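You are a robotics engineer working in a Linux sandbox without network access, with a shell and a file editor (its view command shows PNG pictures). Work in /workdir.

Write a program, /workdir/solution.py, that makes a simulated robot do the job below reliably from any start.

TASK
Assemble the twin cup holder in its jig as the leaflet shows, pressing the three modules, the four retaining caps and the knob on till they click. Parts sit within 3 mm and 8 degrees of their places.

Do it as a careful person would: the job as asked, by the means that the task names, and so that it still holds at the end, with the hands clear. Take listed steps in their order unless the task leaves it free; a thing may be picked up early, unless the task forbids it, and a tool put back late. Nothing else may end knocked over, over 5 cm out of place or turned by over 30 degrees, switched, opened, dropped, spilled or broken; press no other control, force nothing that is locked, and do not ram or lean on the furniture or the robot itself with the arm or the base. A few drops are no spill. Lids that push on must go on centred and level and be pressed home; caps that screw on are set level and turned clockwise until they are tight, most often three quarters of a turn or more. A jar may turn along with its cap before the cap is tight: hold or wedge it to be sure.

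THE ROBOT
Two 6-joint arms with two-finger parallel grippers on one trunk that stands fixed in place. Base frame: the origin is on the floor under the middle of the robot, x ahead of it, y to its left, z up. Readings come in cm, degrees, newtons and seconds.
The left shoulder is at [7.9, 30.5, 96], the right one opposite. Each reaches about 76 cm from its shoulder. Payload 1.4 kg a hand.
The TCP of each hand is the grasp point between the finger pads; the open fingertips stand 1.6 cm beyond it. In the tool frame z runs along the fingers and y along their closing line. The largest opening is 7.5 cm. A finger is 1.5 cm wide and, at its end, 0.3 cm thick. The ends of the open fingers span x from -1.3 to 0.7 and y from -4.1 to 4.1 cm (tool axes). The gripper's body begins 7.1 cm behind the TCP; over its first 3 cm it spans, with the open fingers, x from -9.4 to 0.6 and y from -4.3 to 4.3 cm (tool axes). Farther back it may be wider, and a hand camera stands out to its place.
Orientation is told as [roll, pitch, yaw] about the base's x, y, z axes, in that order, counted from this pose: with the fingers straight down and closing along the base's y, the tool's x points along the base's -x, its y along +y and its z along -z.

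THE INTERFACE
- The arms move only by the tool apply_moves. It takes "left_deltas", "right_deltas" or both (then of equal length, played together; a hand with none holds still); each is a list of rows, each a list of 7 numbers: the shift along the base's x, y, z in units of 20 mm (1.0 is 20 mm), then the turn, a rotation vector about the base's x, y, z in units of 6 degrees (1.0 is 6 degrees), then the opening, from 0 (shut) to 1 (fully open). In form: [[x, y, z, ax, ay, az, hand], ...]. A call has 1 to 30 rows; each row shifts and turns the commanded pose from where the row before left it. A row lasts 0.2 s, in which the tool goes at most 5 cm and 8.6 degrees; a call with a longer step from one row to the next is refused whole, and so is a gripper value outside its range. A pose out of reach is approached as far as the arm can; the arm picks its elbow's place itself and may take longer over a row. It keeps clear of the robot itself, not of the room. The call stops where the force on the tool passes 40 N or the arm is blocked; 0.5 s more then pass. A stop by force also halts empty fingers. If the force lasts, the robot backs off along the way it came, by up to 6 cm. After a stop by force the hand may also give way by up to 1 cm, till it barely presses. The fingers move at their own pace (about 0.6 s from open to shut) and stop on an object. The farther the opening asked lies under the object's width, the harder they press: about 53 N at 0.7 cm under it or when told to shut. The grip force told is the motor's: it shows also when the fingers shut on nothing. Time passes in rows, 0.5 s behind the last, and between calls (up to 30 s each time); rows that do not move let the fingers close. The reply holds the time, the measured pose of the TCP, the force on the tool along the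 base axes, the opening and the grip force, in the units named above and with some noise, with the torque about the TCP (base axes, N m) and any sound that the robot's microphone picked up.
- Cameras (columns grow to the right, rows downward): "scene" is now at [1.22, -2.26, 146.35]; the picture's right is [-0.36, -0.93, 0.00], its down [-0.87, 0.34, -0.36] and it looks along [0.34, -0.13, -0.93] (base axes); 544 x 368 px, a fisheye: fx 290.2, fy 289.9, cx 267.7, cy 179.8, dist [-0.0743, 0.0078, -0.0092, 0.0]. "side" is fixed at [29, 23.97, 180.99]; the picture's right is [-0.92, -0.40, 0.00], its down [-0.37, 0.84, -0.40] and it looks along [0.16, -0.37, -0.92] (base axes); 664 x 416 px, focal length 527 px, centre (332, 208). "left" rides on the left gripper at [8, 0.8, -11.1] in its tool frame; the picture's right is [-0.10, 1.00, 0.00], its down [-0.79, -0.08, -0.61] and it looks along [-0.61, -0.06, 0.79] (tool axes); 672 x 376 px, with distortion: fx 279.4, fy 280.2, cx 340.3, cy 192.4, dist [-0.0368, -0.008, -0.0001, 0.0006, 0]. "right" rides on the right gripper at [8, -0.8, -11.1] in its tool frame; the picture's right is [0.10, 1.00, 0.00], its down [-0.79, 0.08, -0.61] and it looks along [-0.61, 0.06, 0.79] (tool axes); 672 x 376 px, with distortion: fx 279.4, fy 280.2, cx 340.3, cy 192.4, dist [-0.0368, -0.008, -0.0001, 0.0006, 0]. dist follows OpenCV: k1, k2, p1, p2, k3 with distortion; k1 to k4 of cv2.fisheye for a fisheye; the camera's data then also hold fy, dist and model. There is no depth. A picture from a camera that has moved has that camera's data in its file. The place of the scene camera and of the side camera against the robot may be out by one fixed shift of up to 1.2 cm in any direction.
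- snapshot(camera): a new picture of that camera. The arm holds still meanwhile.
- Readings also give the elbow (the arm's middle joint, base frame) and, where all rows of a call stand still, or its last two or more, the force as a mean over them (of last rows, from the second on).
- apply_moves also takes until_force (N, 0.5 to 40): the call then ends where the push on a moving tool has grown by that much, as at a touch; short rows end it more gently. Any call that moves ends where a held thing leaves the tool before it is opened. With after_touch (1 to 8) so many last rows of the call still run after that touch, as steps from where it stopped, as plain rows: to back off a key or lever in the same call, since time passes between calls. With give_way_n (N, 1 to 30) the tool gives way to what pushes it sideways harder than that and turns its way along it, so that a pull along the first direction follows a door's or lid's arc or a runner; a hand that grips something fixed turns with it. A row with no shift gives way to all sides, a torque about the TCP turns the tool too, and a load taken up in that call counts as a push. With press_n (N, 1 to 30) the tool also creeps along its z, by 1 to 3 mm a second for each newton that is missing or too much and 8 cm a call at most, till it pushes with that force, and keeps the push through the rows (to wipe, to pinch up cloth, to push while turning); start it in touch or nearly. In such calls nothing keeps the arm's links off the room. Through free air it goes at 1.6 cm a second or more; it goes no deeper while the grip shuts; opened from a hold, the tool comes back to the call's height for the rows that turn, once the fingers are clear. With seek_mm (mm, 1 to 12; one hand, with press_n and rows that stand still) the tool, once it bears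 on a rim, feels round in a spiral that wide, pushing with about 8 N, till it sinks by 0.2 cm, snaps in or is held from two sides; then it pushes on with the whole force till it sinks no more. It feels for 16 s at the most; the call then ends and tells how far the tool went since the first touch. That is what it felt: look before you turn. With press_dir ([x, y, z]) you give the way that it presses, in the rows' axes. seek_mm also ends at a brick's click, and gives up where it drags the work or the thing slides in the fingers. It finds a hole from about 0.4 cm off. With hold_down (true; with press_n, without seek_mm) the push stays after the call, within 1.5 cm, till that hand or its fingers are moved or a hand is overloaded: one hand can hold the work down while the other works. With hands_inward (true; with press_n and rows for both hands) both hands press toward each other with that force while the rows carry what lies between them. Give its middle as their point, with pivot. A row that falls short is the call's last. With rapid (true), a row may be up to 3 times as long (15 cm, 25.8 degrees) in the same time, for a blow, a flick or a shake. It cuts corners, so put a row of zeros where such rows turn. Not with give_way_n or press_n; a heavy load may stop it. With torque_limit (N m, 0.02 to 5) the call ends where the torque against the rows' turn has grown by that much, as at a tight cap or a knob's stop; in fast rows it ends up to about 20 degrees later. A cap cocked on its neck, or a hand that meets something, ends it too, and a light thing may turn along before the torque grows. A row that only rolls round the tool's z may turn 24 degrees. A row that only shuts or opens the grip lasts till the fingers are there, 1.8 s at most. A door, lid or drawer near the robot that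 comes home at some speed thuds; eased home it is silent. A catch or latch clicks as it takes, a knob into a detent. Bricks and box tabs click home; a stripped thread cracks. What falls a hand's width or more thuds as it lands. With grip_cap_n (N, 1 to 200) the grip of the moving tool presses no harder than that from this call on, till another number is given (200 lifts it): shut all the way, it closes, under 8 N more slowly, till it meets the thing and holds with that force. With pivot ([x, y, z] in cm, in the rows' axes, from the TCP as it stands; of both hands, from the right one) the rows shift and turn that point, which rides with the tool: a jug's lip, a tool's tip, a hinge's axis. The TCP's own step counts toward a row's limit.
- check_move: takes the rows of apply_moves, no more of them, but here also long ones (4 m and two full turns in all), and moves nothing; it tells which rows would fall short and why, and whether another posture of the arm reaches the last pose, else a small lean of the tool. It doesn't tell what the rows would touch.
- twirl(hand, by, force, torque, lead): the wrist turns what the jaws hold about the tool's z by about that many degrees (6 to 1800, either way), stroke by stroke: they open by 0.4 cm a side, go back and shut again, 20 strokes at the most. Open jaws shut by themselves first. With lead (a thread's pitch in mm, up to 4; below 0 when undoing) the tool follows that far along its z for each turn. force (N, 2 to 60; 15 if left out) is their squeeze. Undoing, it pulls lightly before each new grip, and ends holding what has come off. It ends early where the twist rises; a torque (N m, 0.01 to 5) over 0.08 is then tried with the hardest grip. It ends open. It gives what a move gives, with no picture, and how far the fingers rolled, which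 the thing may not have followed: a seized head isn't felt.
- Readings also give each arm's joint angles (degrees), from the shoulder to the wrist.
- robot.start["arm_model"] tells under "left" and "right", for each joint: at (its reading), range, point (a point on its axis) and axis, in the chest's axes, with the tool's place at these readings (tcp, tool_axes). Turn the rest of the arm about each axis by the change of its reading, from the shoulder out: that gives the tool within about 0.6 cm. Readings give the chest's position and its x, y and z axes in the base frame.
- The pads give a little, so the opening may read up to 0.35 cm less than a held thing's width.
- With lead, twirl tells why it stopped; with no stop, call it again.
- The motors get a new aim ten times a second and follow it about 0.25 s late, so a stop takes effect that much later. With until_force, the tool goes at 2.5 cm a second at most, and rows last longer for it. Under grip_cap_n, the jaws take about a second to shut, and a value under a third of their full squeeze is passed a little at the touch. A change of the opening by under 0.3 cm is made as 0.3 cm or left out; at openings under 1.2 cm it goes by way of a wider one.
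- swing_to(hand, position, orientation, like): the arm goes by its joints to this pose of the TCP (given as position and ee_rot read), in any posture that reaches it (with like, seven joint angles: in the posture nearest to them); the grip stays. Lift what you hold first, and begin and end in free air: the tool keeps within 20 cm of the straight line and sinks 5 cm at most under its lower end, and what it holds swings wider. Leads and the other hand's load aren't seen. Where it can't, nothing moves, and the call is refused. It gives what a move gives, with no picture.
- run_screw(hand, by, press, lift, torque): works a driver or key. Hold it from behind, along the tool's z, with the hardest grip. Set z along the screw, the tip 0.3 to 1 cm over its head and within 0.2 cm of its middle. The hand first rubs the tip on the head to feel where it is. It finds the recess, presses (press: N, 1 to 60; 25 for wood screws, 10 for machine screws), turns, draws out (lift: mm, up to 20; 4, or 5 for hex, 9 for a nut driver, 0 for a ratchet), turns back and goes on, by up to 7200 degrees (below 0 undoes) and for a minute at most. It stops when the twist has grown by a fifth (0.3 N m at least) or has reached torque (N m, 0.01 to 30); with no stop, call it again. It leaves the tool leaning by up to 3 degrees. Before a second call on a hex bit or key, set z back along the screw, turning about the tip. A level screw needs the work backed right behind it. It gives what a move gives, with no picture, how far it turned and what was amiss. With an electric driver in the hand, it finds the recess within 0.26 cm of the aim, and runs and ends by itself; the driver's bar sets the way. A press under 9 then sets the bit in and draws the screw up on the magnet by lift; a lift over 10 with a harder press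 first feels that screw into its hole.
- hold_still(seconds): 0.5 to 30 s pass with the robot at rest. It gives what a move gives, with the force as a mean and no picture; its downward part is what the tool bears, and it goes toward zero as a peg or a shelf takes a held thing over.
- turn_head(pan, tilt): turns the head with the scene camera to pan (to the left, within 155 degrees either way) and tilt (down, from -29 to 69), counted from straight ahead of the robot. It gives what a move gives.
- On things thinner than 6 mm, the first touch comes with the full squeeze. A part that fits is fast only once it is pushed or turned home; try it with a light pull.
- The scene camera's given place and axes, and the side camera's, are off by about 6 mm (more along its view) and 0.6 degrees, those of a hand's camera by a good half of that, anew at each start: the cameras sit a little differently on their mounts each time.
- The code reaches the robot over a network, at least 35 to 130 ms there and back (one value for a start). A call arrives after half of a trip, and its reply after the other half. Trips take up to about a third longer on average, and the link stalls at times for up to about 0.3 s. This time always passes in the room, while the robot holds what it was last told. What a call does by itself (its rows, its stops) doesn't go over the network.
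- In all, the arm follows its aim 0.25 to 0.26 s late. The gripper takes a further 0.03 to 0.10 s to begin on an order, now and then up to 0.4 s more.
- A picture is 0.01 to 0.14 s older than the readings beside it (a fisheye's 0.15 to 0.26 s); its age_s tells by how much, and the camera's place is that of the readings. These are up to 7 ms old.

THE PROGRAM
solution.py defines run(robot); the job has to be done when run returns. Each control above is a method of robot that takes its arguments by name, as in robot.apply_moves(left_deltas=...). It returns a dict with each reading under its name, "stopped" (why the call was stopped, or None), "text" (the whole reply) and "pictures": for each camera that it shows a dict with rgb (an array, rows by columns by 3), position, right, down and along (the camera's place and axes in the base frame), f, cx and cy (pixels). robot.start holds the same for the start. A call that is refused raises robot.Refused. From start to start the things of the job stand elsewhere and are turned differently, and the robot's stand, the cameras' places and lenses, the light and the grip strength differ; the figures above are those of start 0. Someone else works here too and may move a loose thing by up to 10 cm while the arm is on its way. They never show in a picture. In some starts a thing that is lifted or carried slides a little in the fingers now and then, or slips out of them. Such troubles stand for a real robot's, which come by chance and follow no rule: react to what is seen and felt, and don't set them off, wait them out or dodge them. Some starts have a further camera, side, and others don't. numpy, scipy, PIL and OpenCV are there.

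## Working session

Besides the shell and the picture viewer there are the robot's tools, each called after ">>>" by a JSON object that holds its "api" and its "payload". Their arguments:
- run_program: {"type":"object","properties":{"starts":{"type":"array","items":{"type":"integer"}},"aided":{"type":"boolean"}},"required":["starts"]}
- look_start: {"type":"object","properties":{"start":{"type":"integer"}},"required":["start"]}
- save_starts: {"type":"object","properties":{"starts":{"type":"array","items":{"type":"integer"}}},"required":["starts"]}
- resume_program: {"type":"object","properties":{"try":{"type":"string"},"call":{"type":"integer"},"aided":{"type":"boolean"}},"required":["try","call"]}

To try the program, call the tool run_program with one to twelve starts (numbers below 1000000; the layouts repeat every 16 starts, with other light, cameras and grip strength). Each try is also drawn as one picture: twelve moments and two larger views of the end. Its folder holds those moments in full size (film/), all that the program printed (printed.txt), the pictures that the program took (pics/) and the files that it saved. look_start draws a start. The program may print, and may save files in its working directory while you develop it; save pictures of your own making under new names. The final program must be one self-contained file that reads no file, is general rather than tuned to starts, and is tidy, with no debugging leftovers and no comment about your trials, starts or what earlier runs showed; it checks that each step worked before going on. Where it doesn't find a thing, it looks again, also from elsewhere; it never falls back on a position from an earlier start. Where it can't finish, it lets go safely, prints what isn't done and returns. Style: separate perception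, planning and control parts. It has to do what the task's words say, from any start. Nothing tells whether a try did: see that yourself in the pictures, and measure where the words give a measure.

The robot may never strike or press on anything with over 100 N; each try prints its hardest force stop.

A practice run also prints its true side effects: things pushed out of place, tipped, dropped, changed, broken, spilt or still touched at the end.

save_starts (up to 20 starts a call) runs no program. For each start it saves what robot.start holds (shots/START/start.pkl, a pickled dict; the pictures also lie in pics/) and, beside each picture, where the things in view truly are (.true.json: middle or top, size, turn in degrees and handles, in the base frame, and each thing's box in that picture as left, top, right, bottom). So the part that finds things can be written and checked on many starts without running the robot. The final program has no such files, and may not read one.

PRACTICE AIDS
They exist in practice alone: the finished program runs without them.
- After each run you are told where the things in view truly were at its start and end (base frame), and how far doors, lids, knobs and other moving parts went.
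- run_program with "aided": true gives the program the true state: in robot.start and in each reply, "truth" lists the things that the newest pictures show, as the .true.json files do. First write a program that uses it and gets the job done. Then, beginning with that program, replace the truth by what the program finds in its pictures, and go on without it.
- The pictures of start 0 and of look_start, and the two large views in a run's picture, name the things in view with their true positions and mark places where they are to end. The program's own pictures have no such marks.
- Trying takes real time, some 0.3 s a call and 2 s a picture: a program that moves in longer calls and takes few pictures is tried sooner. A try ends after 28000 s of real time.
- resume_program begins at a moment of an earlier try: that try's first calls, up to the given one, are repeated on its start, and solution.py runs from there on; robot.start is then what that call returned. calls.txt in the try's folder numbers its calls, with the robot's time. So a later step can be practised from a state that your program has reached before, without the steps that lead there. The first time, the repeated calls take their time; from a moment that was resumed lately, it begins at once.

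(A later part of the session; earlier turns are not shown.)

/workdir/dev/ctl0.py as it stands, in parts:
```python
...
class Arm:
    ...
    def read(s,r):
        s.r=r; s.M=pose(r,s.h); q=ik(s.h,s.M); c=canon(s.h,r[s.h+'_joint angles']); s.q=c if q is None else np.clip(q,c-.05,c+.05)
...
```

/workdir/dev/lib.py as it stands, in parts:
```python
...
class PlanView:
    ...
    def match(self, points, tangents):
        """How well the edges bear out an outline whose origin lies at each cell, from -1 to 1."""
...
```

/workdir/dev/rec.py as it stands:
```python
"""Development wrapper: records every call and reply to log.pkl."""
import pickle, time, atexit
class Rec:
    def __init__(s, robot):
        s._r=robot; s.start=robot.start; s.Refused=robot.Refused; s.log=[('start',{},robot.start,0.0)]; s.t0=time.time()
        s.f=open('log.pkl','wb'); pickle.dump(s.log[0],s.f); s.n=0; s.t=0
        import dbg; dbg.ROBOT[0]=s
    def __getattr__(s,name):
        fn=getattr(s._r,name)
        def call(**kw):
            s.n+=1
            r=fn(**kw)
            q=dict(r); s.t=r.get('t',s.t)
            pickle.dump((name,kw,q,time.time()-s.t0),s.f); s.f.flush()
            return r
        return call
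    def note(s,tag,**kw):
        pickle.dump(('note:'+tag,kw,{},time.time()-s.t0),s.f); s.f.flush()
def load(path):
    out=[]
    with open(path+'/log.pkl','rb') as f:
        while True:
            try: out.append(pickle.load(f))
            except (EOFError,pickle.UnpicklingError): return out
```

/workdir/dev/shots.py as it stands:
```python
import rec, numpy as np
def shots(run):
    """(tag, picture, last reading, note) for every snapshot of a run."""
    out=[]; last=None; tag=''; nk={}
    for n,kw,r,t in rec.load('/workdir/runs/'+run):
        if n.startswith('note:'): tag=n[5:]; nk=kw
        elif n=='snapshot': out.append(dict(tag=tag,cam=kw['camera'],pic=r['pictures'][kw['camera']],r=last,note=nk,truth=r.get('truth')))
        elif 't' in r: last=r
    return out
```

```bash
cd /workdir/runs; for r in 027 028; do for d in ${r}_start*; do echo $d; awk '/ATTEMPT lamp/{f=1} /DONE lamp/{f=0} f && /press|HALT|poke/' $d/out.txt | cut -c1-140; done; done; cat /workdir/dev/src/85_handle.py
```

```text
027_start101
935  poke right .58 12.50 [.16 -.60 1.12]
936  press 10 2.06 [-5.0, -2.8, 12.0] 0 [.16 3.87 2.47 -1.26 -.37 .06]
938  press 18 2.08 [-1.3, -.3, 18.8] 0 [.12 6.56 3.48 -1.62 -.43 .11]
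939  press 24 2.07 [-2.5, -.9, 24.2] 0 [.15 8.33 4.79 -2.42 -.59 .11]
940  press 29 1.52 [.2, -.4, 28.4] 0 [.14 9.41 5.34 -3.09 -.73 .14]
941   HALT stopped in row 3 (right hand): the arm was blocked (hand on something outside); the commanded pose is now the measured one [.11 1
953  poke right .57 12.50 [.18 -.14 .38]
955  press 10 1.27 [-3.3, -1.7, 10.4] 0 [.18 4.28 1.71 .20 -.18 .02]
956  press 18 1.23 [-1.2, -.7, 19.1] 0 [.06 6.75 3.20 .19 -.16 .02]
958  press 24 .67 [.8, -.3, 24.2] 1 [.14 8.16 4.12 .49 -.18 .02]
027_start198
920  poke right .77 15.00 [.11 -.27 .60]
921  press 10 1.59 [-2.8, -2.7, 11.2] 0 [-.14 4.84 1.70 -.50 .32 -.01]
922  press 18 .95 [-1.2, -.5, 18.0] 1 [-.13 6.47 3.14 .01 .56 -.10]
027_start214
1051  poke right .73 15.00 [.29 -.15 .62]
1052  press 10 1.57 [-4.8, -1.5, 11.7] 0 [-.18 4.61 1.64 -.33 .12 .05]
1054  press 18 .96 [-.5, .1, 18.2] 1 [-.18 6.07 3.51 -.08 .12 .05]
027_start88
865  poke right .52 10.00 [.03 -.25 1.07]
866  press 10 1.48 [-2.3, -.5, 9.3] 0 [-.24 4.00 1.61 .25 .06 .09]
868  press 18 .78 [.7, .1, 18.2] 1 [-.07 6.25 3.12 .41 -.24 .06]
027_start89
885  poke right .41 10.00 [.31 -.08 1.15]
887  press 10 2.05 [-4.0, -2.1, 10.1] 0 [.03 4.50 2.29 -.25 -.02 .00]
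888  press 18 1.31 [.6, .3, 17.2] 0 [.00 6.30 3.42 .85 .15 .03]
890  press 24 .67 [-1.9, -.3, 23.1] 1 [.01 8.42 4.54 .59 -.13 .01]
027_start92
854  poke right .67 12.50 [.17 -.26 1.22]
855  press 10 2.15 [-5.0, -1.9, 10.3] 0 [-.13 4.34 1.79 -.46 -.11 .27]
856  press 18 1.69 [1.0, .2, 18.3] 0 [-.20 6.30 3.09 -.20 -.03 .37]
858  press 24 .99 [-.9, .0, 23.2] 1 [-.12 7.82 4.47 -.66 -.36 .36]
027_start95
852  poke right .72 15.00 [.14 -.33 1.22]
854  press 10 2.18 [-2.6, -1.1, 11.3] 0 [.14 4.92 1.31 -.15 -.21 -.17]
855  press 18 2.21 [-.7, .0, 20.9] 0 [.16 7.46 2.62 -.22 -.16 -.11]
856  press 24 1.02 [-1.0, -.4, 21.2] 1 [.19 7.82 3.81 .95 -.27 -.13]
027_start97
027_start98
971  poke right 1.46 17.50 [.06 -.37 1.14]
972  press 10 2.09 [-.6, 1.0, 10.6] 0 [-.14 4.81 1.67 .32 -.05 .13]
974  press 18 1.59 [1.7, 1.2, 19.1] 0 [-.10 7.09 2.56 1.59 .03 .05]
975  press 24 .90 [-5.0, -1.2, 23.8] 1 [-.10 8.84 3.82 1.90 -.14 .18]
027_start99
873  poke right .80 15.00 [.03 -.18 .63]
874  press 10 1.55 [.0, .1, 10.9] 0 [-.12 4.61 1.39 .18 .20 -.09]
876  press 18 .94 [-2.5, -1.7, 17.6] 1 [-.12 6.20 3.11 .61 .47 -.19]
028_start100
1033  poke right 1.35 15.00 [.07 -.30 .55]
1034  press 10 1.48 [1.1, 1.0, 12.6] 0 [-.10 4.85 1.60 .56 -.45 .15]
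1035  press 18 1.27 [.3, -.2, 18.5] 0 [-.03 7.22 3.08 1.11 -.72 .21]
1036   HALT stopped in row 3 (right hand): the force on the tool passed its limit at 40 N (the readings are from after the stop); the comman
028_start103
918  poke right .57 12.50 [.27 -.26 1.04]
920  press 10 1.52 [1.2, .8, 11.9] 0 [-.06 4.18 1.50 .35 -.08 .11]
921  press 18 1.34 [-2.0, -.1, 18.1] 0 [-.11 6.89 3.16 -.21 -.20 .28]
922   HALT stopped in row 3 (right hand): the force on the tool passed its limit at 40 N (the readings are from after the stop); the command
028_start106
770  poke right .20 7.50 [.21 -.32 .49]
772  press 10 1.41 [.2, .9, 12.6] 0 [.01 4.52 1.62 -.68 -.11 .02]
773  press 18 1.29 [-1.4, -.5, 19.9] 0 [-.09 6.82 2.75 -.98 -.15 -.02]
774  press 24 .64 [-1.6, -.6, 24.5] 1 [-.02 7.89 3.99 -1.15 -.21 .01]
028_start107
864  poke right .68 12.50 [.09 -.16 1.08]
866  press 10 1.57 [-3.7, -.7, 10.0] 0 [-.11 4.18 1.62 -.09 -.26 .12]
867  press 18 .87 [-.7, -.2, 18.0] 1 [-.12 6.20 3.27 -.30 -.52 .18]
028_start108
905  poke right .68 12.50 [.02 -.43 1.16]
907  press 10 2.11 [-2.6, -1.0, 11.7] 0 [-.05 4.57 1.58 -.56 -.17 .35]
908  press 18 1.58 [-2.1, -.3, 17.0] 0 [-.18 6.30 3.10 -.40 -.02 .39]
909   HALT stopped in row 3 (right hand): the force on the tool passed its limit at 40 N (the readings are from after the stop); the command
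028_start109
898  poke right .52 10.00 [-.01 -.55 1.10]
900  press 10 2.04 [-5.5, -1.4, 11.5] 0 [-.09 4.58 1.79 -.58 -.02 .13]
901  press 18 1.98 [-1.8, -.1, 19.4] 0 [-.07 6.69 3.73 -1.28 -.20 .09]
902   HALT stopped in row 3 (right hand): the force on the tool passed its limit at 40 N (the readings are from after the stop); the command
914  poke right .51 10.00 [.07 -.20 .39]
915  press 10 1.28 [1.2, .9, 12.6] 0 [-.04 4.60 1.68 .01 .01 .15]
917  press 18 .70 [.7, .9, 18.9] 1 [.01 6.77 2.53 1.02 -.01 .03]
028_start110
934  poke right 1.30 12.50 [.29 -.22 1.07]
935  press 10 1.99 [-4.4, -2.0, 11.8] 0 [-.01 4.49 2.48 -.79 -.40 .15]
937  press 18 1.46 [1.2, .5, 19.2] 0 [-.14 6.46 3.95 -.48 -.31 .40]
938   HALT stopped in row 4 (right hand): the force on the tool passed its limit at 40 N (the readings are from after the stop); the command
028_start111
1072  poke right .72 15.00 [.22 -.35 1.11]
1074  press 10 1.61 [-1.4, .1, 9.2] 0 [-.17 4.13 1.49 -.11 -.17 .08]
1075  press 18 1.68 [-.5, .4, 20.7] 0 [-.12 7.29 2.77 -.88 -.28 .14]
1076  press 24 1.02 [-1.6, -1.3, 24.9] 1 [-.09 8.24 4.06 -.69 -.50 .14]
028_start112
934  poke right .18 7.50 [.23 -.34 1.07]
936  press 10 1.95 [-4.5, -1.1, 10.4] 0 [-.08 4.49 1.64 -.25 -.00 .01]
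937  press 18 1.30 [.7, .1, 18.1] 0 [.03 6.07 3.16 .26 -.00 -.01]
938  press 24 .48 [1.9, 1.8, 24.0] 1 [-.04 7.80 4.14 -.36 -.13 -.03]
028_start113
918  poke right 1.36 15.00 [.10 -.33 1.09]
920  press 10 1.51 [-4.0, -2.2, 10.2] 0 [.01 4.17 1.62 .28 -.32 .07]
921  press 18 .81 [-2.6, -1.0, 18.1] 1 [-.06 6.46 3.22 .32 -.61 .17]
# ======================================================================================
# Control: handling the parts
# ======================================================================================

class Handler:
    """Brings loose parts into the housing, move by move, and checks each move."""

    def __init__(self, hands, watcher, scout):
        self.hands, self.watcher, self.scout, self.world = hands, watcher, scout, hands.world
        self.lost_at = None     # where a part that is missing was last known to be
        self.trying = None      # the hand and the tool pose of the step in hand

    def _lose(self, part, place):
        """Forgets where a part is, so that it is searched for."""
        self.world.parts.remove(part)
        self.lost_at = place
        return Setback(f"a {part.kind.name} is not where it should be")

    def _doubt(self, part):
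        """Gives up the sighting of a part, which may have been a false one."""
        self.world.phantoms.append(part.middle)
        return self._lose(part, part.middle)

    def _locate(self, arm, part):
        """Finds a part anew with an arm's camera, if need be in a second picture."""
        if not self.watcher.locate(arm, part):
            arm.settle()
            log('RELOOK')  #dbg
            if not self.watcher.locate(arm, part):
                raise self._doubt(part)

    def _plan(self, space, part):
        """The part's next move. If there is none, it looks whether the part truly lies as it was thought to."""
        move = plan_move(space, self.world, part)
        log('plan', part.kind.name, move.hand, 'drag' * (move.drag is not None), 'lean', round(lean_of(part.pose @ move.grasp)), round(lean_of(move.goal @ move.grasp)), 'cost', float(move.cost), 'place', move.place, move.release, 'pad', carry(move.grasp, PAD))  #dbg
        if move.cost < NEVER:
            return move
        if part.setbacks >= 3:
            raise self._doubt(part)
        if arm := self.hands.face(part.middle, 20, (0, 60, -60)[part.setbacks]):
            self._locate(arm, part)
        raise Setback(f"a {part.kind.name} lies out of reach")

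    def _approach(self, part):
        """Plans the part's next move and hovers over it, till the plan holds for what the hand sees there."""
        for _ in range(5):
            if part.kind.stud:
                self.scout.inspect(part)
            space = self.hands.space(part)
            move = self._plan(space, part)
            arm, planned, gripping = self.hands.arms[move.hand], part.pose @ move.grasp, move.drag is None
            opening, before = move.width + gripping * OPENING_MARGIN, part.pose
            hover = lifted(planned, max(HOVER, np.ptp(carry(before, part.kind.shape.vertices)[:, 2]) + 3) if gripping else 3.5)
            self.trying = arm.hand, planned
            hidden = space.blind(hover, carry(planned, PAD))
            if not hidden:
                self.hands.travel(arm, hover, opening=opening)
            elif not self.hands.face(part.middle, 22, hands=[arm.hand]):
                raise Setback(f"a {part.kind.name} is hidden from the {arm.hand} hand")
            self._locate(arm, part)
            if part.kind.two_faced and part.certainty < 0.2:
                self.scout.inspect(part)
                continue
            change = gap(part.pose @ move.grasp, planned)
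            if not gripping:
                move.grasp = inverse(part.pose) @ shift(*change[:3]) @ planned
            cost = self.hands.space(part).cost(move.hand, (part.pose @ move.grasp)[None], opening)[0]
            if norm(change[:3]) < 1.5 and norm(change[3:]) < 12 and cost < NEVER:
                if hidden:
                    self.hands.travel(arm, hover, opening=opening)
                    self.watcher.anchor(arm, arm.look())
                return arm, move
        raise Setback(f"no grasp of a {part.kind.name} holds good")

    @staticmethod
    def _descend(arm, tool, point, pauses=(1.8,)):
        """Comes down on a pose from above, and pauses at some heights to aim a point on the tool."""
        for height in pauses:
            arm.slide(lifted(tool, height))
            arm.trim(shift(*point), lifted(tool, height) @ shift(*point), 0.2)
        arm.slide(tool, 0.15)
        short = carry(arm.tool, point)[2] - carry(tool, point)[2]
        if short > 0.25:
            arm.lower(point, short, 0.3)

    def _drag(self, arm, part, move):
        """Draws a part along stretch by stretch, harder where it sticks, and not on if the fingers slip off it."""
        start, way, length = part.pose @ move.grasp, unit(move.drag), norm(move.drag)
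        tip = TIP - np.sign(start[2, 1]) * Y_AXIS * move.width / 2
        weight, pull = move.weight, 1.0
        self._descend(arm, lifted(start, 0.3), tip)
        arm.lower(tip, 0.8, min(weight + 0.8, 2.0))
        start = lifted(start, (carry(arm.tool, tip) - carry(start, tip))[2])
        log(' on', move.weight, gap(arm.tool @ shift(*tip), part.pose @ move.grasp @ shift(*tip)))  #dbg
        for _ in range(10):
            before = carry(arm.tool, tip) - carry(start, tip)
            if before @ way > length - 0.4 or before[2] < -0.9:
                break
            stretch = min(length - before @ way, 2.0)
            tools = straight(arm.tool, shift(*way * (before @ way + stretch)) @ lifted(start, -0.06 * weight), 0.6)
            arm.push(arm.readings_for(tools), [weight * DOWN + pull * way] * len(tools), tip)
            log(' dragged', pull, gap(arm.tool @ shift(*tip), start @ shift(*tip)), move.drag)  #dbg
            if (carry(arm.tool, tip) - carry(start, tip) - before) @ way < stretch / 2:
                pull = min(pull + 1.5, 7.0)
        arm.relax()
        arm.rise(HOVER)
        lane = np.vstack([carry(part.pose, part.kind.shape.skin[::3]) + way * far for far in np.arange(0, length, 0.7)])
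        for other in self.world.loose():
            if other is not part and other.kind.shape.distance(carry(inverse(other.pose), lane)).min() < 0:
                self._lose(other, other.middle)
        self._lose(part, part.middle + 0.6 * move.drag)
        self.world.failures.append(self.trying)

    def _pick(self, arm, part, move):
        tool = part.pose @ move.grasp
        self._descend(arm, tool, PAD, (1.8, 1.1) if part.kind.flat else (1.8,))
        if part.kind.flat:
            arm.lower(PAD, max(arm.tool[2, 3] - tool[2, 3], 0) + 0.1, 0.7)
        log(' at', gap(tool @ shift(*PAD), arm.tool @ shift(*PAD)))  #dbg
        held = inverse(arm.tool) @ part.pose
        arm.set_grip(0)
        log(' grip', arm.width, move.width)  #dbg
        if abs(arm.width + 0.12 - move.width) > 0.3:
            arm.set_grip(move.width + OPENING_MARGIN)
            arm.rise(HOVER)
            raise Setback(f"the grip missed a {part.kind.name}")
        return Hold(arm, part, pinched(held, move.grasp), arm.width)

    @staticmethod
    def _release(hold):
        hold.part.pose = hold.now
        hold.arm.set_grip(hold.width + 0.1 + RELEASE_MARGIN)
        hold.arm.rise(HOVER)

    def _set_down(self, hold, goal):
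        arm, kind = hold.arm, hold.part.kind
        tool = goal @ inverse(hold.pose)
        self.hands.travel(arm, lifted(tool, 2.0), hold)
        arm.slide(tool, 0.15)
        arm.lower(hold.pose[:3, 3], hold.now[2, 3] - goal[2, 3] + 0.1, 0.5)
        log(' set', gap(hold.now, goal))  #dbg
        self._release(hold)
        hold.part.pose = settled(kind, hold.part.pose, carry(goal, kind.shape.vertices)[:, 2].min())
        if kind.stud and goal[2, 2] < 0.99:     # it may roll
            hold.part.certainty = 0.0

    def _put_back(self, hold, origin):
        """Ends a hold after a setback: the part goes back where it came from, unless it has left the fingers."""
        hold.pose = hold.first
        for _ in range(4):
            if hold.firm:
                with suppress(Halted):
                    self._set_down(hold, origin)
        if not hold.arm.grip:
            self._lose(hold.part, carry(hold.now, hold.part.kind.shape.centre))
            self._release(hold)

    def _poke(self, part, goal, forces):
        """Presses a part that sits in its place down with the fingertips; gives the arm that did it."""
        kind, space = part.kind, self.hands.space(part)
        body = kind.shape.prisms[0].vertices()
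        top = kind.shape.skin[np.abs(kind.shape.skin[:, 2] - body[:, 2].max()) < 0.05].mean(0)
        shaft, proud = kind.height - top[2], max(part.pose[2, 3] - goal[2, 3], 0)
        opening = 0.95 * (shaft > 0.5)
        cost, tool, hand = min(((*plan_poke(space, hand, carry(lifted(goal, 0.3), top), opening), hand) for hand in HANDS),
                               key=lambda option: option[0])
        if cost >= NEVER:
            raise Setback(f"a {kind.name} can't be pressed home")
        arm, tool = self.hands.arms[hand], lifted(tool, proud - 0.3)
        self.trying = hand, tool
        self.hands.travel(arm, lifted(tool, shaft + 1.5), opening=opening)
        self.watcher.anchor(arm, arm.look(), [(kind.shape, part.pose)], part)
        arm.trim(shift(*TIP_EDGE), lifted(tool, shaft + 0.5) @ shift(*TIP_EDGE), 0.1)
        if opening:
            arm.slide(arm.arc(tool, TIP_EDGE, 0.5), 0.1)
        arm.lower(TIP_EDGE, arm.tool[2, 3] - tool[2, 3] + 0.2, 1.0)
        arm.lower(TIP_EDGE, arm.tool[2, 3] - tool[2, 3] + proud + 0.1, 3.0)
        log(' poke', hand, cost, lean_of(tool), carry(inverse(goal) @ arm.tool, TIP_EDGE) - top)  #dbg
        off = carry(inverse(goal) @ arm.tool, TIP_EDGE) - top
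        if off[2] > -0.3 and norm(off[:2]) < 1.2:
            arm.press(TIP_EDGE, forces, carry(goal, top)[2])
        arm.rise(HOVER)
        return arm

    def _check(self, arm, part, place):
        """The step from its place of a part that was let go there. If need be it looks again from elsewhere."""
        step = self.watcher.in_place(arm, part, place) if arm else None
        for bearing in (0, 60, -60):
            if step is None and (arm := self.hands.face(part.middle, 18, bearing, -5)):
                step = self.watcher.in_place(arm, part, place)
        if step is None:
            raise self._lose(part, part.middle)
        return step

    def _seat(self, arm, part, place, clicks):
        """Sees that a part that sits in its place is home, and presses it there if not. Else it stays loose."""
        kind = part.kind
        goal = most_like(kind, self.world.housing @ kind.places[place], part.pose)
        proud, askew = (0.17, 2.5) if kind.name == "ring" else (0.2 if kind.clicks else 0.3, 6.0)
        for pokes in range(4):
            if kind.clicks and self.hands.clicks > clicks:
                break
            step = self._check(arm, part, place)
            part.pose = nudge(goal, step)
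            if step[2] < proud and norm(step[3:]) < askew and pokes >= 2 * kind.clicks:
                break
            if pokes == 3 or kind.name in ("ring", "bezel"):
                part.stuck = True
                raise Setback(f"a {kind.name} won't go home")
            arm = self._poke(part, goal, CLICK_FORCES if kind.clicks else (6,))
        part.pose, part.place = goal, place

    def _carry(self, arm, part, move):
        kind, clicks = part.kind, self.hands.clicks
        if move.place is not None:      # of the part's like turns, take the one that ends as its place is turned
            spin = inverse(move.goal) @ self.world.housing @ kind.places[move.place]
            part.pose, move.goal, move.grasp = part.pose @ spin, move.goal @ spin, inverse(spin) @ move.grasp
        hold, origin, part.stuck = self._pick(arm, part, move), part.pose, False
        try:
            arm.rise(4.0)
            if not self.watcher.in_hand(hold, arm.look(), 1.5) and kind.flat:
                raise Setback(f"a {kind.name} does not sit in the fingers as it should")
            if move.place is None:
                self._set_down(hold, move.goal)
                return
            self.trying = arm.hand, move.goal @ move.grasp
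            Fitter(hold, move, self.hands, self.watcher).insert()
            self._release(hold)
        except Setback:
            self._put_back(hold, origin)
            raise
        self._seat(arm, part, move.place, clicks)

    def advance(self, part):
        """Makes the next move on a part's way into the housing. What fails is tried another way next time."""
        self.trying, place = None, self.world.place_under(part)
        try:
            if place is not None and not part.stuck:
                self._seat(None, part, place, self.hands.clicks)
            else:
                arm, move = self._approach(part)
                (self._carry if move.drag is None else self._drag)(arm, part, move)
        except Setback:
            part.setbacks += 1
            part.certainty *= not part.kind.stud
            self.world.failures += filter(None, [self.trying])
            raise
```

```bash
cd /workdir/dev; cat calls.py; cat exp_debug.py | head -80; python calls.py 028_start109 896 906 | cut -c1-600; grep -n "force stop" /workdir/runs/02[5-8]_*/printed.txt | head -40
```

```text
"""python calls.py RUN t0 t1 [every]: readings of the calls in a time span"""
from dv import *
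L=rec.load('/workdir/runs/'+sys.argv[1]); t0,t1=map(float,sys.argv[2:4]); ev=int(sys.argv[4]) if len(sys.argv)>4 else 1; k=0
for n,kw,r,t in L:
    if 't' in r and t0<=r['t']<=t1:
        k+=1
        if (k-1)%ev: continue
        h='left' if 'left_deltas' in kw or kw.get('hand',kw.get('camera'))=='left' else 'right'
        rows=np.array(kw.get(h+'_deltas',[[0]*7]))
        print(f"{r['t']:.0f}",n[:5],h[0],len(rows),np.round(rows[:,:6].sum(0)*np.repeat([2,6],3),1),r[h+'_position'],r[h+'_joint angles'],r[h+'_wrist_force'],r[h+'_width'],(r['stopped'] or '')[:70])
# ---- development harness
import os,pickle,traceback,time,rec,json
START=int(os.getcwd().split('start')[-1].split('_')[0])
CFG=json.load(open('/workdir/dev/cfg.json'))
def save_state(job,robot):
    arms=job.hands.arms; keep={h:(a.robot,a.reply) for h,a in arms.items()}
    for a in arms.values(): a.robot=None; a.reply={k:v for k,v in a.reply.items() if k!='pictures'}
    S=dict(H=job.world.housing,parts=[(p.kind.name,p.pose,p.certainty,p.place) for p in job.world.parts],arms={h:({k:v for k,v in a.__dict__.items() if k!='calibration'},a.calibration.__dict__) for h,a in arms.items()})
    pickle.dump(S,open(f'state_{robot.n}.pkl','wb'))
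    for h,a in arms.items(): a.robot,a.reply=keep[h]
    log('STATE',robot.n,'cpu',time.process_time(),'MB',__import__('resource').getrusage(0).ru_maxrss//1024)
def load_state(robot,path):
    S=pickle.load(open(path,'rb')); job=Job.__new__(Job); arms={}
    for h,(d,c) in S['arms'].items():
        a=arms[h]=Arm.__new__(Arm); a.__dict__.update(d); a.robot=robot; a.calibration=Calibration.__new__(Calibration); a.calibration.__dict__.update(c)
    job.world=World(S['H']); job.world.parts=[Part(KINDS[n],w,c,p) for n,w,c,p in S['parts']]
    job.hands,job.watcher=Hands(arms,job.world),Watcher(job.world); job.scout=Scout(job.hands,job.watcher); job.handler=Handler(job.hands,job.watcher,job.scout)
    return job
INSERT=Fitter.insert; RNG=np.random.default_rng(START)
def dropping(self):
    Fitter.insert=INSERT; self._close_in()
    self.arm.slide(shift(*RNG.uniform(-2,2,2))@self.above(2.5))
    self.arm.set_grip(self.hold.width+1.5); self.arm.send([self.arm.aim]*3); self.arm.set_grip(0); log('DROPPED',self.kind.name)
    raise Halted('dropped')
def tumbling(self):
    Fitter.insert=INSERT; arm=self.arm; t=arm.tool; p=carry(t,PAD)
    t=shift(*p)@pose(turn(t[:3,1]*RNG.uniform(15,35)))@shift(*-p)@t
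    if t[2,2]>arm.tool[2,2]+0.3 or lean_of(t)>55: t=arm.tool
    arm.slide(lifted(t,RNG.uniform(1,6)),0.6)
    arm.set_grip(self.hold.width+1.5); arm.send([arm.aim]*3); arm.set_grip(0); log('DROPPED',self.kind.name)
    raise Halted('dropped')
def run(robot):
    robot=rec.Rec(robot); plan=CFG.get(str(START),CFG.get('all'))
    try:
        if CFG.get('resume'): robot.n=int(CFG['resume'].split('_')[-1][:-4]); job=load_state(robot,CFG['resume'])
        else: job=Job(robot); robot.note('H',H=job.world.housing); job.scout.take_stock(); save_state(job,robot)
        log('STOCK',[(k.name,job.world.missing(k)) for k in KINDS.values() if job.world.missing(k)])
        for name in plan or [k.name for k in KINDS.values() for _ in job.world.free_places(k)]:
            if name=='far':
                far=lambda p:min(norm(p.middle[:2]-BASE[h][:2]) for h in HANDS)
                for n in range(7):
                    p=max(job.world.loose(),key=far); log('FAR',p.kind.name,far(p))
                    if far(p)<70.2: break
                    try: job.handler.advance(p)
                    except Setback as e: log('SETBACK',repr(e))
                    if job.world.missing(p.kind): job.scout.search(p.kind,job.handler.lost_at)
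            elif ':' in name:
                how,name=name.split(':'); Fitter.insert=dropping if how=='drop' else tumbling
                try: job.fit_one(KINDS[name]); log('DONE',name)
                except Impasse as e: log('IMPASSE',e)
            else: job.fit_one(KINDS[name]); log('DONE',name)
            save_state(job,robot)
        job.hands.park(); log('END')
    except Exception:
        log('CRASH',traceback.format_exc()[-900:]); print(traceback.format_exc()[-200:])
896 apply r 5 [-0.5  0.1 -2.4 -0.1  2.7  0.1] [50.44, -12.21, 83.91] [21.8, 52.6, 0.0, 59.6, 57.5, 89.3, -2.0] [-7.4, -2.5, 2.2] 0.0 
898 apply r 7 [-0.8 -0.2 -2.1 -1.   3.   0.1] [50.38, -12.19, 83.69] [21.8, 53.5, 0.0, 58.5, 58.5, 89.3, -2.0] [-6.0, -3.1, 7.6] 0.0 
900 apply r 4 [-0.8 -0.3 -1.2 -0.9  2.3  0.1] [50.31, -12.16, 83.58] [21.9, 53.6, 0.0, 58.5, 58.6, 89.3, -2.0] [-5.5, -1.4, 11.5] 0.0 
901 apply r 4 [-1.4 -0.5 -2.6 -1.4  3.5  0. ] [50.26, -12.09, 83.34] [21.9, 54.2, 0.0, 57.9, 58.9, 89.1, -2.0] [-1.8, -0.1, 19.4] 0.0 
902 apply r 4 [-1.  -0.4 -2.  -1.   2.7  0.1] [50.43, -12.23, 83.12] [21.9, 55.1, 0.0, 56.8, 59.6, 89.6, -2.1] [0.1, 0.0, 0.3] 0.0 stopped in row 3 (right hand): the force on the tool passed its limit 
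903 swing r 1 [0 0 0 0 0 0] [50.43, -12.28, 83.17] [21.8, 55.0, 0.0, 56.8, 59.6, 89.7, -2.1] [-2.7, -0.7, -0.3] 0.0 
905 apply r 7 [-0.1 -0.1  3.9 -0.5  0.9 -0.1] [50.6, -12.29, 88.07] [21.7, 53.8, 0.0, 47.9, 69.2, 89.7, -2.1] [-7.2, -2.8, -1.0] 0.0 
```

```bash
cd /workdir/dev; python - <<'E'
from dv import *
for run,t0,t1 in (('028_start109',900,904),('028_start100',1035,1037),('027_start101',939,942)):
    L=rec.load('/workdir/runs/'+run)
    for n,kw,r,t in L:
        if 't' in r and t0<=r['t']<=t1:
            print(run,n,r['t'],{k:v for k,v in r.items() if k in('stopped','hardest','stops so far','right_wrist_force','right_ft_torque','left_wrist_force','left_ft_torque') or k.startswith(('hardest','stops'))})
            if n=='apply_moves': print(np.round(kw['right_deltas'],2)[:,:6].tolist())
E
ls /workdir/runs/028_start109; cat /workdir/runs/028_start109/printed.txt | tail -5
```

```text
028_start109 apply_moves 901.3 {'stopped': None, 'left_wrist_force': [0.2, 0.2, 0.8], 'left_ft_torque': [0.05, -0.01, -0.01], 'right_wrist_force': [-1.8, -0.1, 19.4], 'right_ft_torque': [-0.06, 0.01, 0.04]}
[[-0.24, -0.07, -0.46, -0.08, 0.2, 0.01], [-0.22, -0.09, -0.41, -0.08, 0.19, 0.0], [-0.23, -0.09, -0.41, -0.08, 0.19, 0.0], [0.0, 0.0, 0.0, 0.0, 0.0, 0.0]]
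028_start109 apply_moves 902.4 {'stopped': 'stopped in row 3 (right hand): the force on the tool passed its limit at 40 N (the readings are from after the stop); the commanded pose is now the measured one', 'left_wrist_force': [-1.1, 0.5, -0.2], 'left_ft_torque': [-0.02, 0.01, 0.01], 'right_wrist_force': [0.1, 0.0, 0.3], 'right_ft_torque': [0.03, 0.05, -0.02], 'stops so far': '1, the hardest at 40 N'}
[[-0.16, -0.03, -0.42, -0.05, 0.17, 0.02], [-0.18, -0.07, -0.3, -0.06, 0.14, 0.0], [-0.18, -0.07, -0.3, -0.06, 0.14, 0.0], [0.0, 0.0, 0.0, 0.0, 0.0, 0.0]]
028_start109 swing_to 903.2 {'stopped': None, 'left_wrist_force': [0.1, -0.2, 0.0], 'left_ft_torque': [0.02, 0.02, 0.0], 'right_wrist_force': [-2.7, -0.7, -0.3], 'right_ft_torque': [0.01, -0.06, 0.0], 'stops so far': '1, the hardest at 40 N'}
028_start100 apply_moves 1035.4 {'stopped': None, 'left_wrist_force': [0.4, 0.2, -0.2], 'left_ft_torque': [0.02, -0.01, 0.0], 'right_wrist_force': [0.3, -0.2, 18.5], 'right_ft_torque': [-0.06, 0.04, 0.02]}
[[-0.29, -0.15, -0.5, -0.14, 0.23, 0.01], [-0.28, -0.15, -0.44, -0.13, 0.22, 0.01], [-0.29, -0.16, -0.43, -0.13, 0.22, 0.01], [0.0, 0.0, 0.0, 0.0, 0.0, 0.0]]
028_start100 apply_moves 1036.4 {'stopped': 'stopped in row 3 (right hand): the force on the tool passed its limit at 40 N (the readings are from after the stop); the commanded pose is now the measured one', 'left_wrist_force': [0.9, -0.1, -0.3], 'left_ft_torque': [0.04, -0.03, -0.04], 'right_wrist_force': [1.4, 0.9, 0.2], 'right_ft_torque': [0.0, 0.02, -0.01], 'stops so far': '1, the hardest at 40 N'}
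[[-0.23, -0.15, -0.49, -0.12, 0.18, 0.01], [-0.22, -0.12, -0.31, -0.09, 0.16, 0.01], [-0.23, -0.12, -0.3, -0.09, 0.16, 0.01], [0.0, 0.0, 0.0, 0.0, 0.0, 0.0]]
027_start101 apply_moves 939.0 {'stopped': None, 'left_wrist_force': [1.1, -1.2, 0.6], 'left_ft_torque': [-0.04, -0.02, 0.0], 'right_wrist_force': [-2.5, -0.9, 24.2], 'right_ft_torque': [-0.04, 0.04, -0.03], 'stops so far': 1}
[[-0.16, -0.06, -0.37, -0.07, 0.15, 0.0], [-0.16, -0.07, -0.3, -0.06, 0.13, 0.0], [-0.17, -0.07, -0.3, -0.06, 0.13, 0.0], [0.0, 0.0, 0.0, 0.0, 0.0, 0.0]]
027_start101 apply_moves 940.3 {'stopped': None, 'left_wrist_force': [0.3, -0.3, 0.7], 'left_ft_torque': [0.01, -0.05, 0.03], 'right_wrist_force': [0.2, -0.4, 28.4], 'right_ft_torque': [-0.03, 0.0, 0.01], 'stops so far': 1}
[[-0.1, -0.04, -0.32, -0.05, 0.12, 0.0], [-0.14, -0.06, -0.24, -0.04, 0.1, 0.0], [-0.14, -0.06, -0.24, -0.04, 0.1, 0.0], [0.0, 0.0, 0.0, 0.0, 0.0, 0.0]]
027_start101 apply_moves 941.4 {'stopped': 'stopped in row 3 (right hand): the arm was blocked (hand on something outside); the commanded pose is now the measured one', 'left_wrist_force': [0.4, -0.7, 0.7], 'left_ft_torque': [-0.02, -0.01, 0.0], 'right_wrist_force': [5.1, 2.6, 5.1], 'right_ft_torque': [-0.06, 0.0, 0.01], 'stops so far': 2}
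[[-0.09, -0.03, -0.5, -0.03, 0.09, 0.0], [-0.11, -0.05, -0.19, -0.03, 0.07, 0.0], [-0.11, -0.05, -0.19, -0.03, 0.07, 0.0], [0.0, 0.0, 0.0, 0.0, 0.0, 0.0]]
calls.txt
film
film.png
log.pkl
out.txt
pics
printed.txt
solution.py
state_1011.pkl
state_1041.pkl
state_135.pkl
state_168.pkl
state_200.pkl
state_236.pkl
state_277.pkl
state_323.pkl
state_381.pkl
state_487.pkl
state_52.pkl
state_581.pkl
state_633.pkl
state_669.pkl
state_704.pkl
state_878.pkl
state_904.pkl
state_934.pkl
state_94.pkl
state_967.pkl
```

```bash
cd /workdir/runs; python - <<'E'
import glob,re
for d in sorted(glob.glob('02[2-8]_start*')):
    try: L=open(d+'/out.txt').read().split('\n')
    except: continue
    ev=[]
    for l in L:
        m=re.match(r'(\d+)\s+press (\d+) (\S+) \[(.*?)\] (\d)',l)
        if m and int(m[2])>=24: ev.append(f'p{m[2]}{"*" if m[5]!="0" else ""}')
        if 'HALT' in l:
            ev.append('<'+('F' if 'force on' in l else 'B' if 'blocked' in l else 'L' if 'left the' in l else 'R')+('l' if 'left hand' in l else 'r' if 'right hand' in l else '')+'>')
    print(d,' '.join(ev))
E
cd /workdir/dev; cat rec.py; python - <<'E'
from dv import *
for run in ('027_start89','028_start100','025_start63'):
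    try: L=rec.load('/workdir/runs/'+run)
    except Exception as e: print(e); continue
    print(run,[k for k in L[3][2]])
E
```

```text
022_start32 p24* <Fr>
022_start37 
022_start39 
022_start40 p24* <Lr>
022_start42 p24* p24*
022_start43 p24* <Lr> <Br>
022_start44 
022_start45 <R>
022_start46 p24*
022_start47 p24 <Br>
023_start47 
024_start48 <Fr>
024_start49 
024_start50 
024_start51 
024_start52 p24 <Br> <Fr> <R> <R> <R> <R>
024_start54 
024_start57 
024_start63 <Fr> <Br>
025_start64 p24* p24*
025_start65 
025_start66 
025_start67 p24*
025_start68 <Fr> p24*
025_start70 
025_start72 p24* p24*
025_start73 <R>
025_start76 <Lr> p24*
025_start79 <R>
026_start102 
026_start118 
026_start134 
026_start150 
026_start166 
026_start182 
026_start80 
026_start81 
026_start85 
026_start86 
027_start101 <Bl> p24 p29 <Br> p24*
027_start198 
027_start214 
027_start88 
027_start89 p24* <R>
027_start92 p24* <Ll> p24 p29 <Br> p24* <Fr>
027_start95 p24* p24 <R>
027_start97 <Ll>
027_start98 <Ll> <R> p24*
027_start99 
028_start100 <Fr>
028_start103 <Fr>
028_start106 p24* <Fr>
028_start107 
028_start108 <Fr> <Lr>
028_start109 <R> <Fr>
028_start110 <Fr>
028_start111 p24*
028_start112 p24* p24*
028_start113 <Fr>
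"""Development wrapper: records every call and reply to log.pkl."""
import pickle, time, atexit
class Rec:
    def __init__(s, robot):
        s._r=robot; s.start=robot.start; s.Refused=robot.Refused; s.log=[('start',{},robot.start,0.0)]; s.t0=time.time()
        s.f=open('log.pkl','wb'); pickle.dump(s.log[0],s.f); s.n=0; s.t=0
        import dbg; dbg.ROBOT[0]=s
    def __getattr__(s,name):
        fn=getattr(s._r,name)
        def call(**kw):
            s.n+=1
            r=fn(**kw)
            q=dict(r); s.t=r.get('t',s.t)
            pickle.dump((name,kw,q,time.time()-s.t0),s.f); s.f.flush()
            return r
        return call
    def note(s,tag,**kw):
        pickle.dump(('note:'+tag,kw,{},time.time()-s.t0),s.f); s.f.flush()
def load(path):
    out=[]
    with open(path+'/log.pkl','rb') as f:
        while True:
            try: out.append(pickle.load(f))
            except (EOFError,pickle.UnpicklingError): return out
027_start89 []
028_start100 []
[Errno 2] No such file or directory: '/workdir/runs/025_start63/log.pkl'
```

```bash
cd /workdir/runs; diff 027_start89/solution.py 028_start100/solution.py | cut -c1-200 | head -150; wc -l 027_start89/solution.py 028_start100/solution.py; cd /workdir/dev; python - <<'E'
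from dv import *
for run in ('027_start89','028_start100','025_start64'):
    try: L=rec.load('/workdir/runs/'+run)
    except Exception as e: print(e); continue
    print(run,[k for k in L[0][2]])
E
```

```text
443a444
> TUMBLE = 11.0       # how far a dropped part commonly gets
794a796,801
> def spread_in_view(shifts, turns, depth, eye, focus, origin, axes=None):
>     """Like spread, but about a focus rather than the pose's origin, and with a deviation in depth from an eye."""
>     along_ray, about_focus = np.r_[unit(focus - eye), 0, 0, 0] / depth, lever(focus - origin)
>     return about_focus.T @ (spread(shifts, turns, axes) + np.outer(along_ray, along_ray)) @ about_focus
> 
> 
1456a1464,1467
>     def brink(self, points):
>         """How much nearer points lie to the bench's front edge than a part may tumble."""
>         return np.maximum(BENCH_FRONT + TUMBLE - carry(inverse(self.housing), points)[..., 1], 0)
> 
1528a1540,1550
>     @staticmethod
>     def _fit_cover(picture, cover, focus, hiders):
>         """The bezel's parallel edges are easily mixed up, so its turn and depth are held close if that will do."""
>         starts = cover.pose, Finder(picture).aligned(cover.kind, cover.pose, 1.0)[1]
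>         for prior in spread_in_view(0.5, 0.1, 0.04, picture.pose[:3, 3], focus, cover.pose[:3, 3]), spread(0.6, 1.0):
>             fit = max((fit_edges(picture, cover.kind.shape, start, prior, hiders) for start in starts),
>                       key=lambda f: f.support)
>             if fit.support > 0.47:
>                 break
>         return fit
> 
1538,1540c1560
<             starts = truth, Finder(picture).aligned(cover.kind, truth, 1.0)[1]
<             fit = max((fit_edges(picture, shape, start, spread(0.6, 1.0), hiders) for start in starts),
<                       key=lambda f: f.support)
---
>             fit = self._fit_cover(picture, cover, carry(arm.tool, PAD), hiders)
1556c1576
<         ray, about_pinch = unit(pinch - picture.pose[:3, 3]), lever(pinch - hold.now[:3, 3])
---
>         ray = unit(pinch - finder.eye)
1560,1561c1580
<             along_ray = np.r_[ray, 0, 0, 0] / depth
<             return about_pinch.T @ (spread(shifts, turns, tool[:3, :3]) + np.outer(along_ray, along_ray)) @ about_pinch
---
>             return spread_in_view(shifts, turns, depth, finder.eye, pinch, hold.now[:3, 3], tool[:3, :3])
1982c2001,2003
<         for strain in (np.maximum(left, right), left, right) * 3 if len(grid) else ():
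---
>         both, brink = np.maximum(left, right), self.world.brink(grid)
>         strains = both + 2 * brink, left + brink, right + brink, both, left, right
>         for strain in strains * 2 if len(grid) else ():
2001a2023
>         setting += 0.3 * self.world.brink(stops[:, :3, 3])[:, None, None]
2241a2264,2267
> class Overreach(Halted):
>     """A move led past the end of the arm's reach."""
> 
> 
2305c2331,2333
<                 reason = self.reply["stopped"] or "out of reach" * ("out of reach" in self.reply["text"])
---
>                 halt = Halted(self.reply["stopped"]) if self.reply["stopped"] else None
>                 if not halt and "out of reach" in self.reply["text"]:
>                     halt = Overreach("a pose is out of reach")
2307c2335
<                 reason = str(refusal)
---
>                 halt = Halted(str(refusal))
2309,2310c2337,2338
<             if reason:
<                 log('  HALT', reason, self.aim - self.q)  #dbg
---
>             if halt:
>                 log('  HALT', halt, self.aim - self.q)  #dbg
2312c2340
<                 raise Halted(reason)
---
>                 raise halt
2479c2507
<         self.arms, self.world = arms, world
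---
>         self.arms, self.world, self.busy = arms, world, None
2488a2517
>         """Moves a hand through free air, slowly if it holds a part."""
2490,2492c2519,2527
<         arm.calibration.local = np.eye(4)
<         arm.glide(transit(self.space(hold and hold.part), arm.hand, arm.tool, tool, max(arm.width, arm.grip), load),
<                   free=True)
---
>         space, arm.calibration.local = self.space(hold and hold.part), np.eye(4)
> 
>         def cross():
>             way = transit(space, arm.hand, arm.tool, tool, max(arm.width, arm.grip), load)
>             arm.glide(way, pace=0.65 if hold else 1.0, free=True)
>         try:
>             cross()
>         except Overreach:       # a stretched arm may just graze the end of its reach on the way
>             cross()
2509a2545,2547
>         if arm is not self.busy:    # a stop of the other arm resets this one's commanded pose, too
>             self.busy = arm
>             arm.take_over()
2646c2684,2685
<     INSET = 0.25
---
>     INSET = 0.25        # how far within a pocket's walls a part's corner is dipped
>     ASTRIDE = -0.52     # below this offset a cap or the knob is past the tip of its post
2657c2696
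<         self.mouth, self.clicks = lifted(self.goal, self.kind.entry), hands.clicks
---
>         self.mouth, self.clicks, self.presses = lifted(self.goal, self.kind.entry), hands.clicks, 0
2788,2790c2827,2830
<     def _astride(self):
<         """Whether a cap or the knob has got past the tip of its post. A hard push would flick it off the tip."""
<         if self.offset()[2] > -0.52 and not self.arm.press(self.hold.pose[:3, 3], CLICK_FORCES[:1], self.goal[2, 3]):
---
>     def _snapped_on(self):
>         """Presses a cap or the knob on. Only once it is past its post's tip does it get a push that could flick it."""
>         point, home = self.hold.pose[:3, 3], self.goal[2, 3]
>         if self.offset()[2] > self.ASTRIDE and not self.arm.press(point, CLICK_FORCES[:1], home):
2793c2833,2836
<         return self.clicked or self.offset()[2] < -0.52
---
>         if self.clicked or self.offset()[2] > self.ASTRIDE:
>             return self.clicked
>         self.presses += 1
>         return self.arm.press(point, CLICK_FORCES[:self.presses + 1], home) or self.presses == 3
2810c2853
<             seen = self.clicked or (seen and (not self.kind.stud or self._astride()))
---
>             seen = self.clicked or (seen and (not self.kind.stud or self._snapped_on()))
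2874c2917
<             hidden = space.blind(hover, carry(planned, PAD)) and self.hands.face(part.middle, 22, hands=[arm.hand])
---
>             hidden = space.blind(hover, carry(planned, PAD))
2876a2920,2921
>             elif not self.hands.face(part.middle, 22, hands=[arm.hand]):
>                 raise Setback(f"a {part.kind.name} is hidden from the {arm.hand} hand")
3045,3046d3089
<             if kind.stud and self.hands.clicks == clicks:
<                 arm.press(hold.pose[:3, 3], CLICK_FORCES[:4], move.goal[2, 3])
  3192 027_start89/solution.py
  3235 028_start100/solution.py
  6427 total
027_start89 ['stopped', 'text', 't', 'left_position', 'left_ee_rot', 'left_wrist_force', 'left_ft_torque', 'left_width', 'left_finger_force', 'left_joint angles', 'left_elbow', 'right_position', 'right_ee_rot', 'right_wrist_force', 'right_ft_torque', 'right_width', 'right_finger_force', 'right_joint angles', 'right_elbow', 'chest position', 'chest axes', 'head pan, tilt', 'truth', 'pictures', 'arm_model']
028_start100 ['stopped', 'text', 't', 'left_position', 'left_ee_rot', 'left_wrist_force', 'left_ft_torque', 'left_width', 'left_finger_force', 'left_joint angles', 'left_elbow', 'right_position', 'right_ee_rot', 'right_wrist_force', 'right_ft_torque', 'right_width', 'right_finger_force', 'right_joint angles', 'right_elbow', 'chest position', 'chest axes', 'head pan, tilt', 'pictures', 'arm_model']
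025_start64 ['stopped', 'text', 't', 'left_position', 'left_ee_rot', 'left_wrist_force', 'left_ft_torque', 'left_width', 'left_finger_force', 'left_joint angles', 'left_elbow', 'right_position', 'right_ee_rot', 'right_wrist_force', 'right_ft_torque', 'right_width', 'right_finger_force', 'right_joint angles', 'right_elbow', 'chest position', 'chest axes', 'head pan, tilt', 'truth', 'pictures', 'arm_model']
```

```bash
cd /workdir/runs; for d in 022_start32 024_start48 024_start52 024_start63 025_start68 027_start92; do echo $d; grep -B4 "force on" $d/out.txt | cut -c1-230; done; for d in 028_start106 028_start113; do echo $d; grep -B4 "force on" $d/out.txt | cut -c1-230; done
```

```text
022_start32
1454 STATE 897 cpu 71.92 MB 339
1454 plan cap right  lean 30 30 cost 11.38 place 0 .00 pad [.00 .00 .75]
1461   locate cap #310  .09 1.00 .30 [1.48 -1.04 -.00 .04 .02 -.00]
1461 SETBACK Setback('a cap is not where it should be')
1464   HALT stopped in row 11 (right hand): the force on the tool passed its limit at 40 N (the readings are from after the stop); the commanded pose is now the measured one [-.90 -11.63 22.30 -18.18 1.16 1.78]
024_start48
98   locate cap #21 A .85 1.00 .30 [-.13 .01 .02 -.17 -.52 .00]
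102  at [-.15 .00 -.16 .07 .29 -.06]
103  grip 1.46 1.60
105   held #22 .77 31 [.00 .03 .00 .00 .02 -.00]
111   HALT stopped in row 1 (right hand): the force on the tool passed its limit at 40 N (the readings are from after the stop); the commanded pose is now the measured one [.56 -8.36 3.69 7.20 -.79 -.80]
112 SETBACK Halted('stopped in row 1 (right hand): the force on the tool passed its limit at 40 N (the readings are from after the stop); the commanded pose is now the measured one')
024_start52
543   anchor #92 .91 665 [.75 .00 .56 .09 9.72 .11]
567  poke right 2.15 15.00 [.27 -1.74 -.15]
568  press 10 .26 [-3.2, .5, 6.3] 0 [.07 1.41 2.23 -1.45 -.59 .28]
570  press 18 -.62 [2.9, -.1, 18.1] 0 [.50 6.86 1.70 .00 .80 .29]
571   HALT stopped in row 4 (right hand): the force on the tool passed its limit at 40 N (the readings are from after the stop); the commanded pose is now the measured one [.22 10.14 3.60 -.70 -.38 .44]
024_start63
156   anchor #28 .76 468 [-.01 .07 -.08 .08 .04 -.25]
156   locate cap #29 A .87 1.00 .30 [-.42 .03 .25 .04 .47 -1.33]
160     trim [-.41 -.80 .00 .00] [-.03 -.71 .01 -.49 .06 -.04]
162  at [.53 .35 -.05 .88 -.89 -.09]
163   HALT stopped in row 1 (right hand): the force on the tool passed its limit at 40 N (the readings are from after the stop); the commanded pose is now the measured one [.18 1.74 .37 -.78 -.47 .55]
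164 SETBACK Halted('stopped in row 1 (right hand): the force on the tool passed its limit at 40 N (the readings are from after the stop); the commanded pose is now the measured one')
025_start68
1030  poke right 1.33 15.00 [.22 -.30 1.01]
1031  press 10 1.48 [-1.4, -.6, 10.1] 0 [-.17 4.26 1.76 .26 -.31 .15]
1032  press 18 1.42 [-1.9, -1.1, 20.5] 0 [-.03 7.07 3.69 -.35 -.47 .18]
1034   TEXT heard snap
1034   HALT stopped in row 4 (right hand): the force on the tool passed its limit at 40 N (the readings are from after the stop); the commanded pose is now the measured one [-.16 8.91 4.97 .14 -.44 .34]
027_start92
2150   held #388 .65 405 [-.12 .07 .14 -2.18 -3.31 -.10]
2150  seen [.13 -.16 -.71]
2150 ATTEMPT bezel 1 level True
2152  resunk [.12 -.21 -.74]
2153   HALT stopped in row 1 (right hand): the force on the tool passed its limit at 40 N (the readings are from after the stop); the commanded pose is now the measured one [-.18 1.42 .67 .01 -.80 .19]
028_start106
895  poke right .20 7.50 [.19 -.35 .38]
896  press 10 2.42 [-.5, -.4, 12.0] 0 [.02 4.25 1.45 -.61 -.23 -.08]
898  press 18 2.33 [.1, -.3, 18.5] 0 [-.07 6.23 2.77 -1.17 -.30 .11]
899   TEXT heard snap
899   HALT stopped in row 3 (right hand): the force on the tool passed its limit at 40 N (the readings are from after the stop); the commanded pose is now the measured one [-.02 7.94 3.98 -1.82 -.49 -.05]
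028_start113
1009     trim [.23 .00 .00 -.00] [-.01 .37 -.03 -.04 .10 .01]
1012  poke right .59 12.50 [.05 -.15 .46]
1014  press 10 2.46 [-2.4, -1.9, 11.0] 0 [-.10 4.26 1.74 -.89 .39 .11]
1015   TEXT heard snap
1015   HALT stopped in row 4 (right hand): the force on the tool passed its limit at 40 N (the readings are from after the stop); the commanded pose is now the measured one [-.10 6.34 3.28 -1.40 -.18 .27]
```

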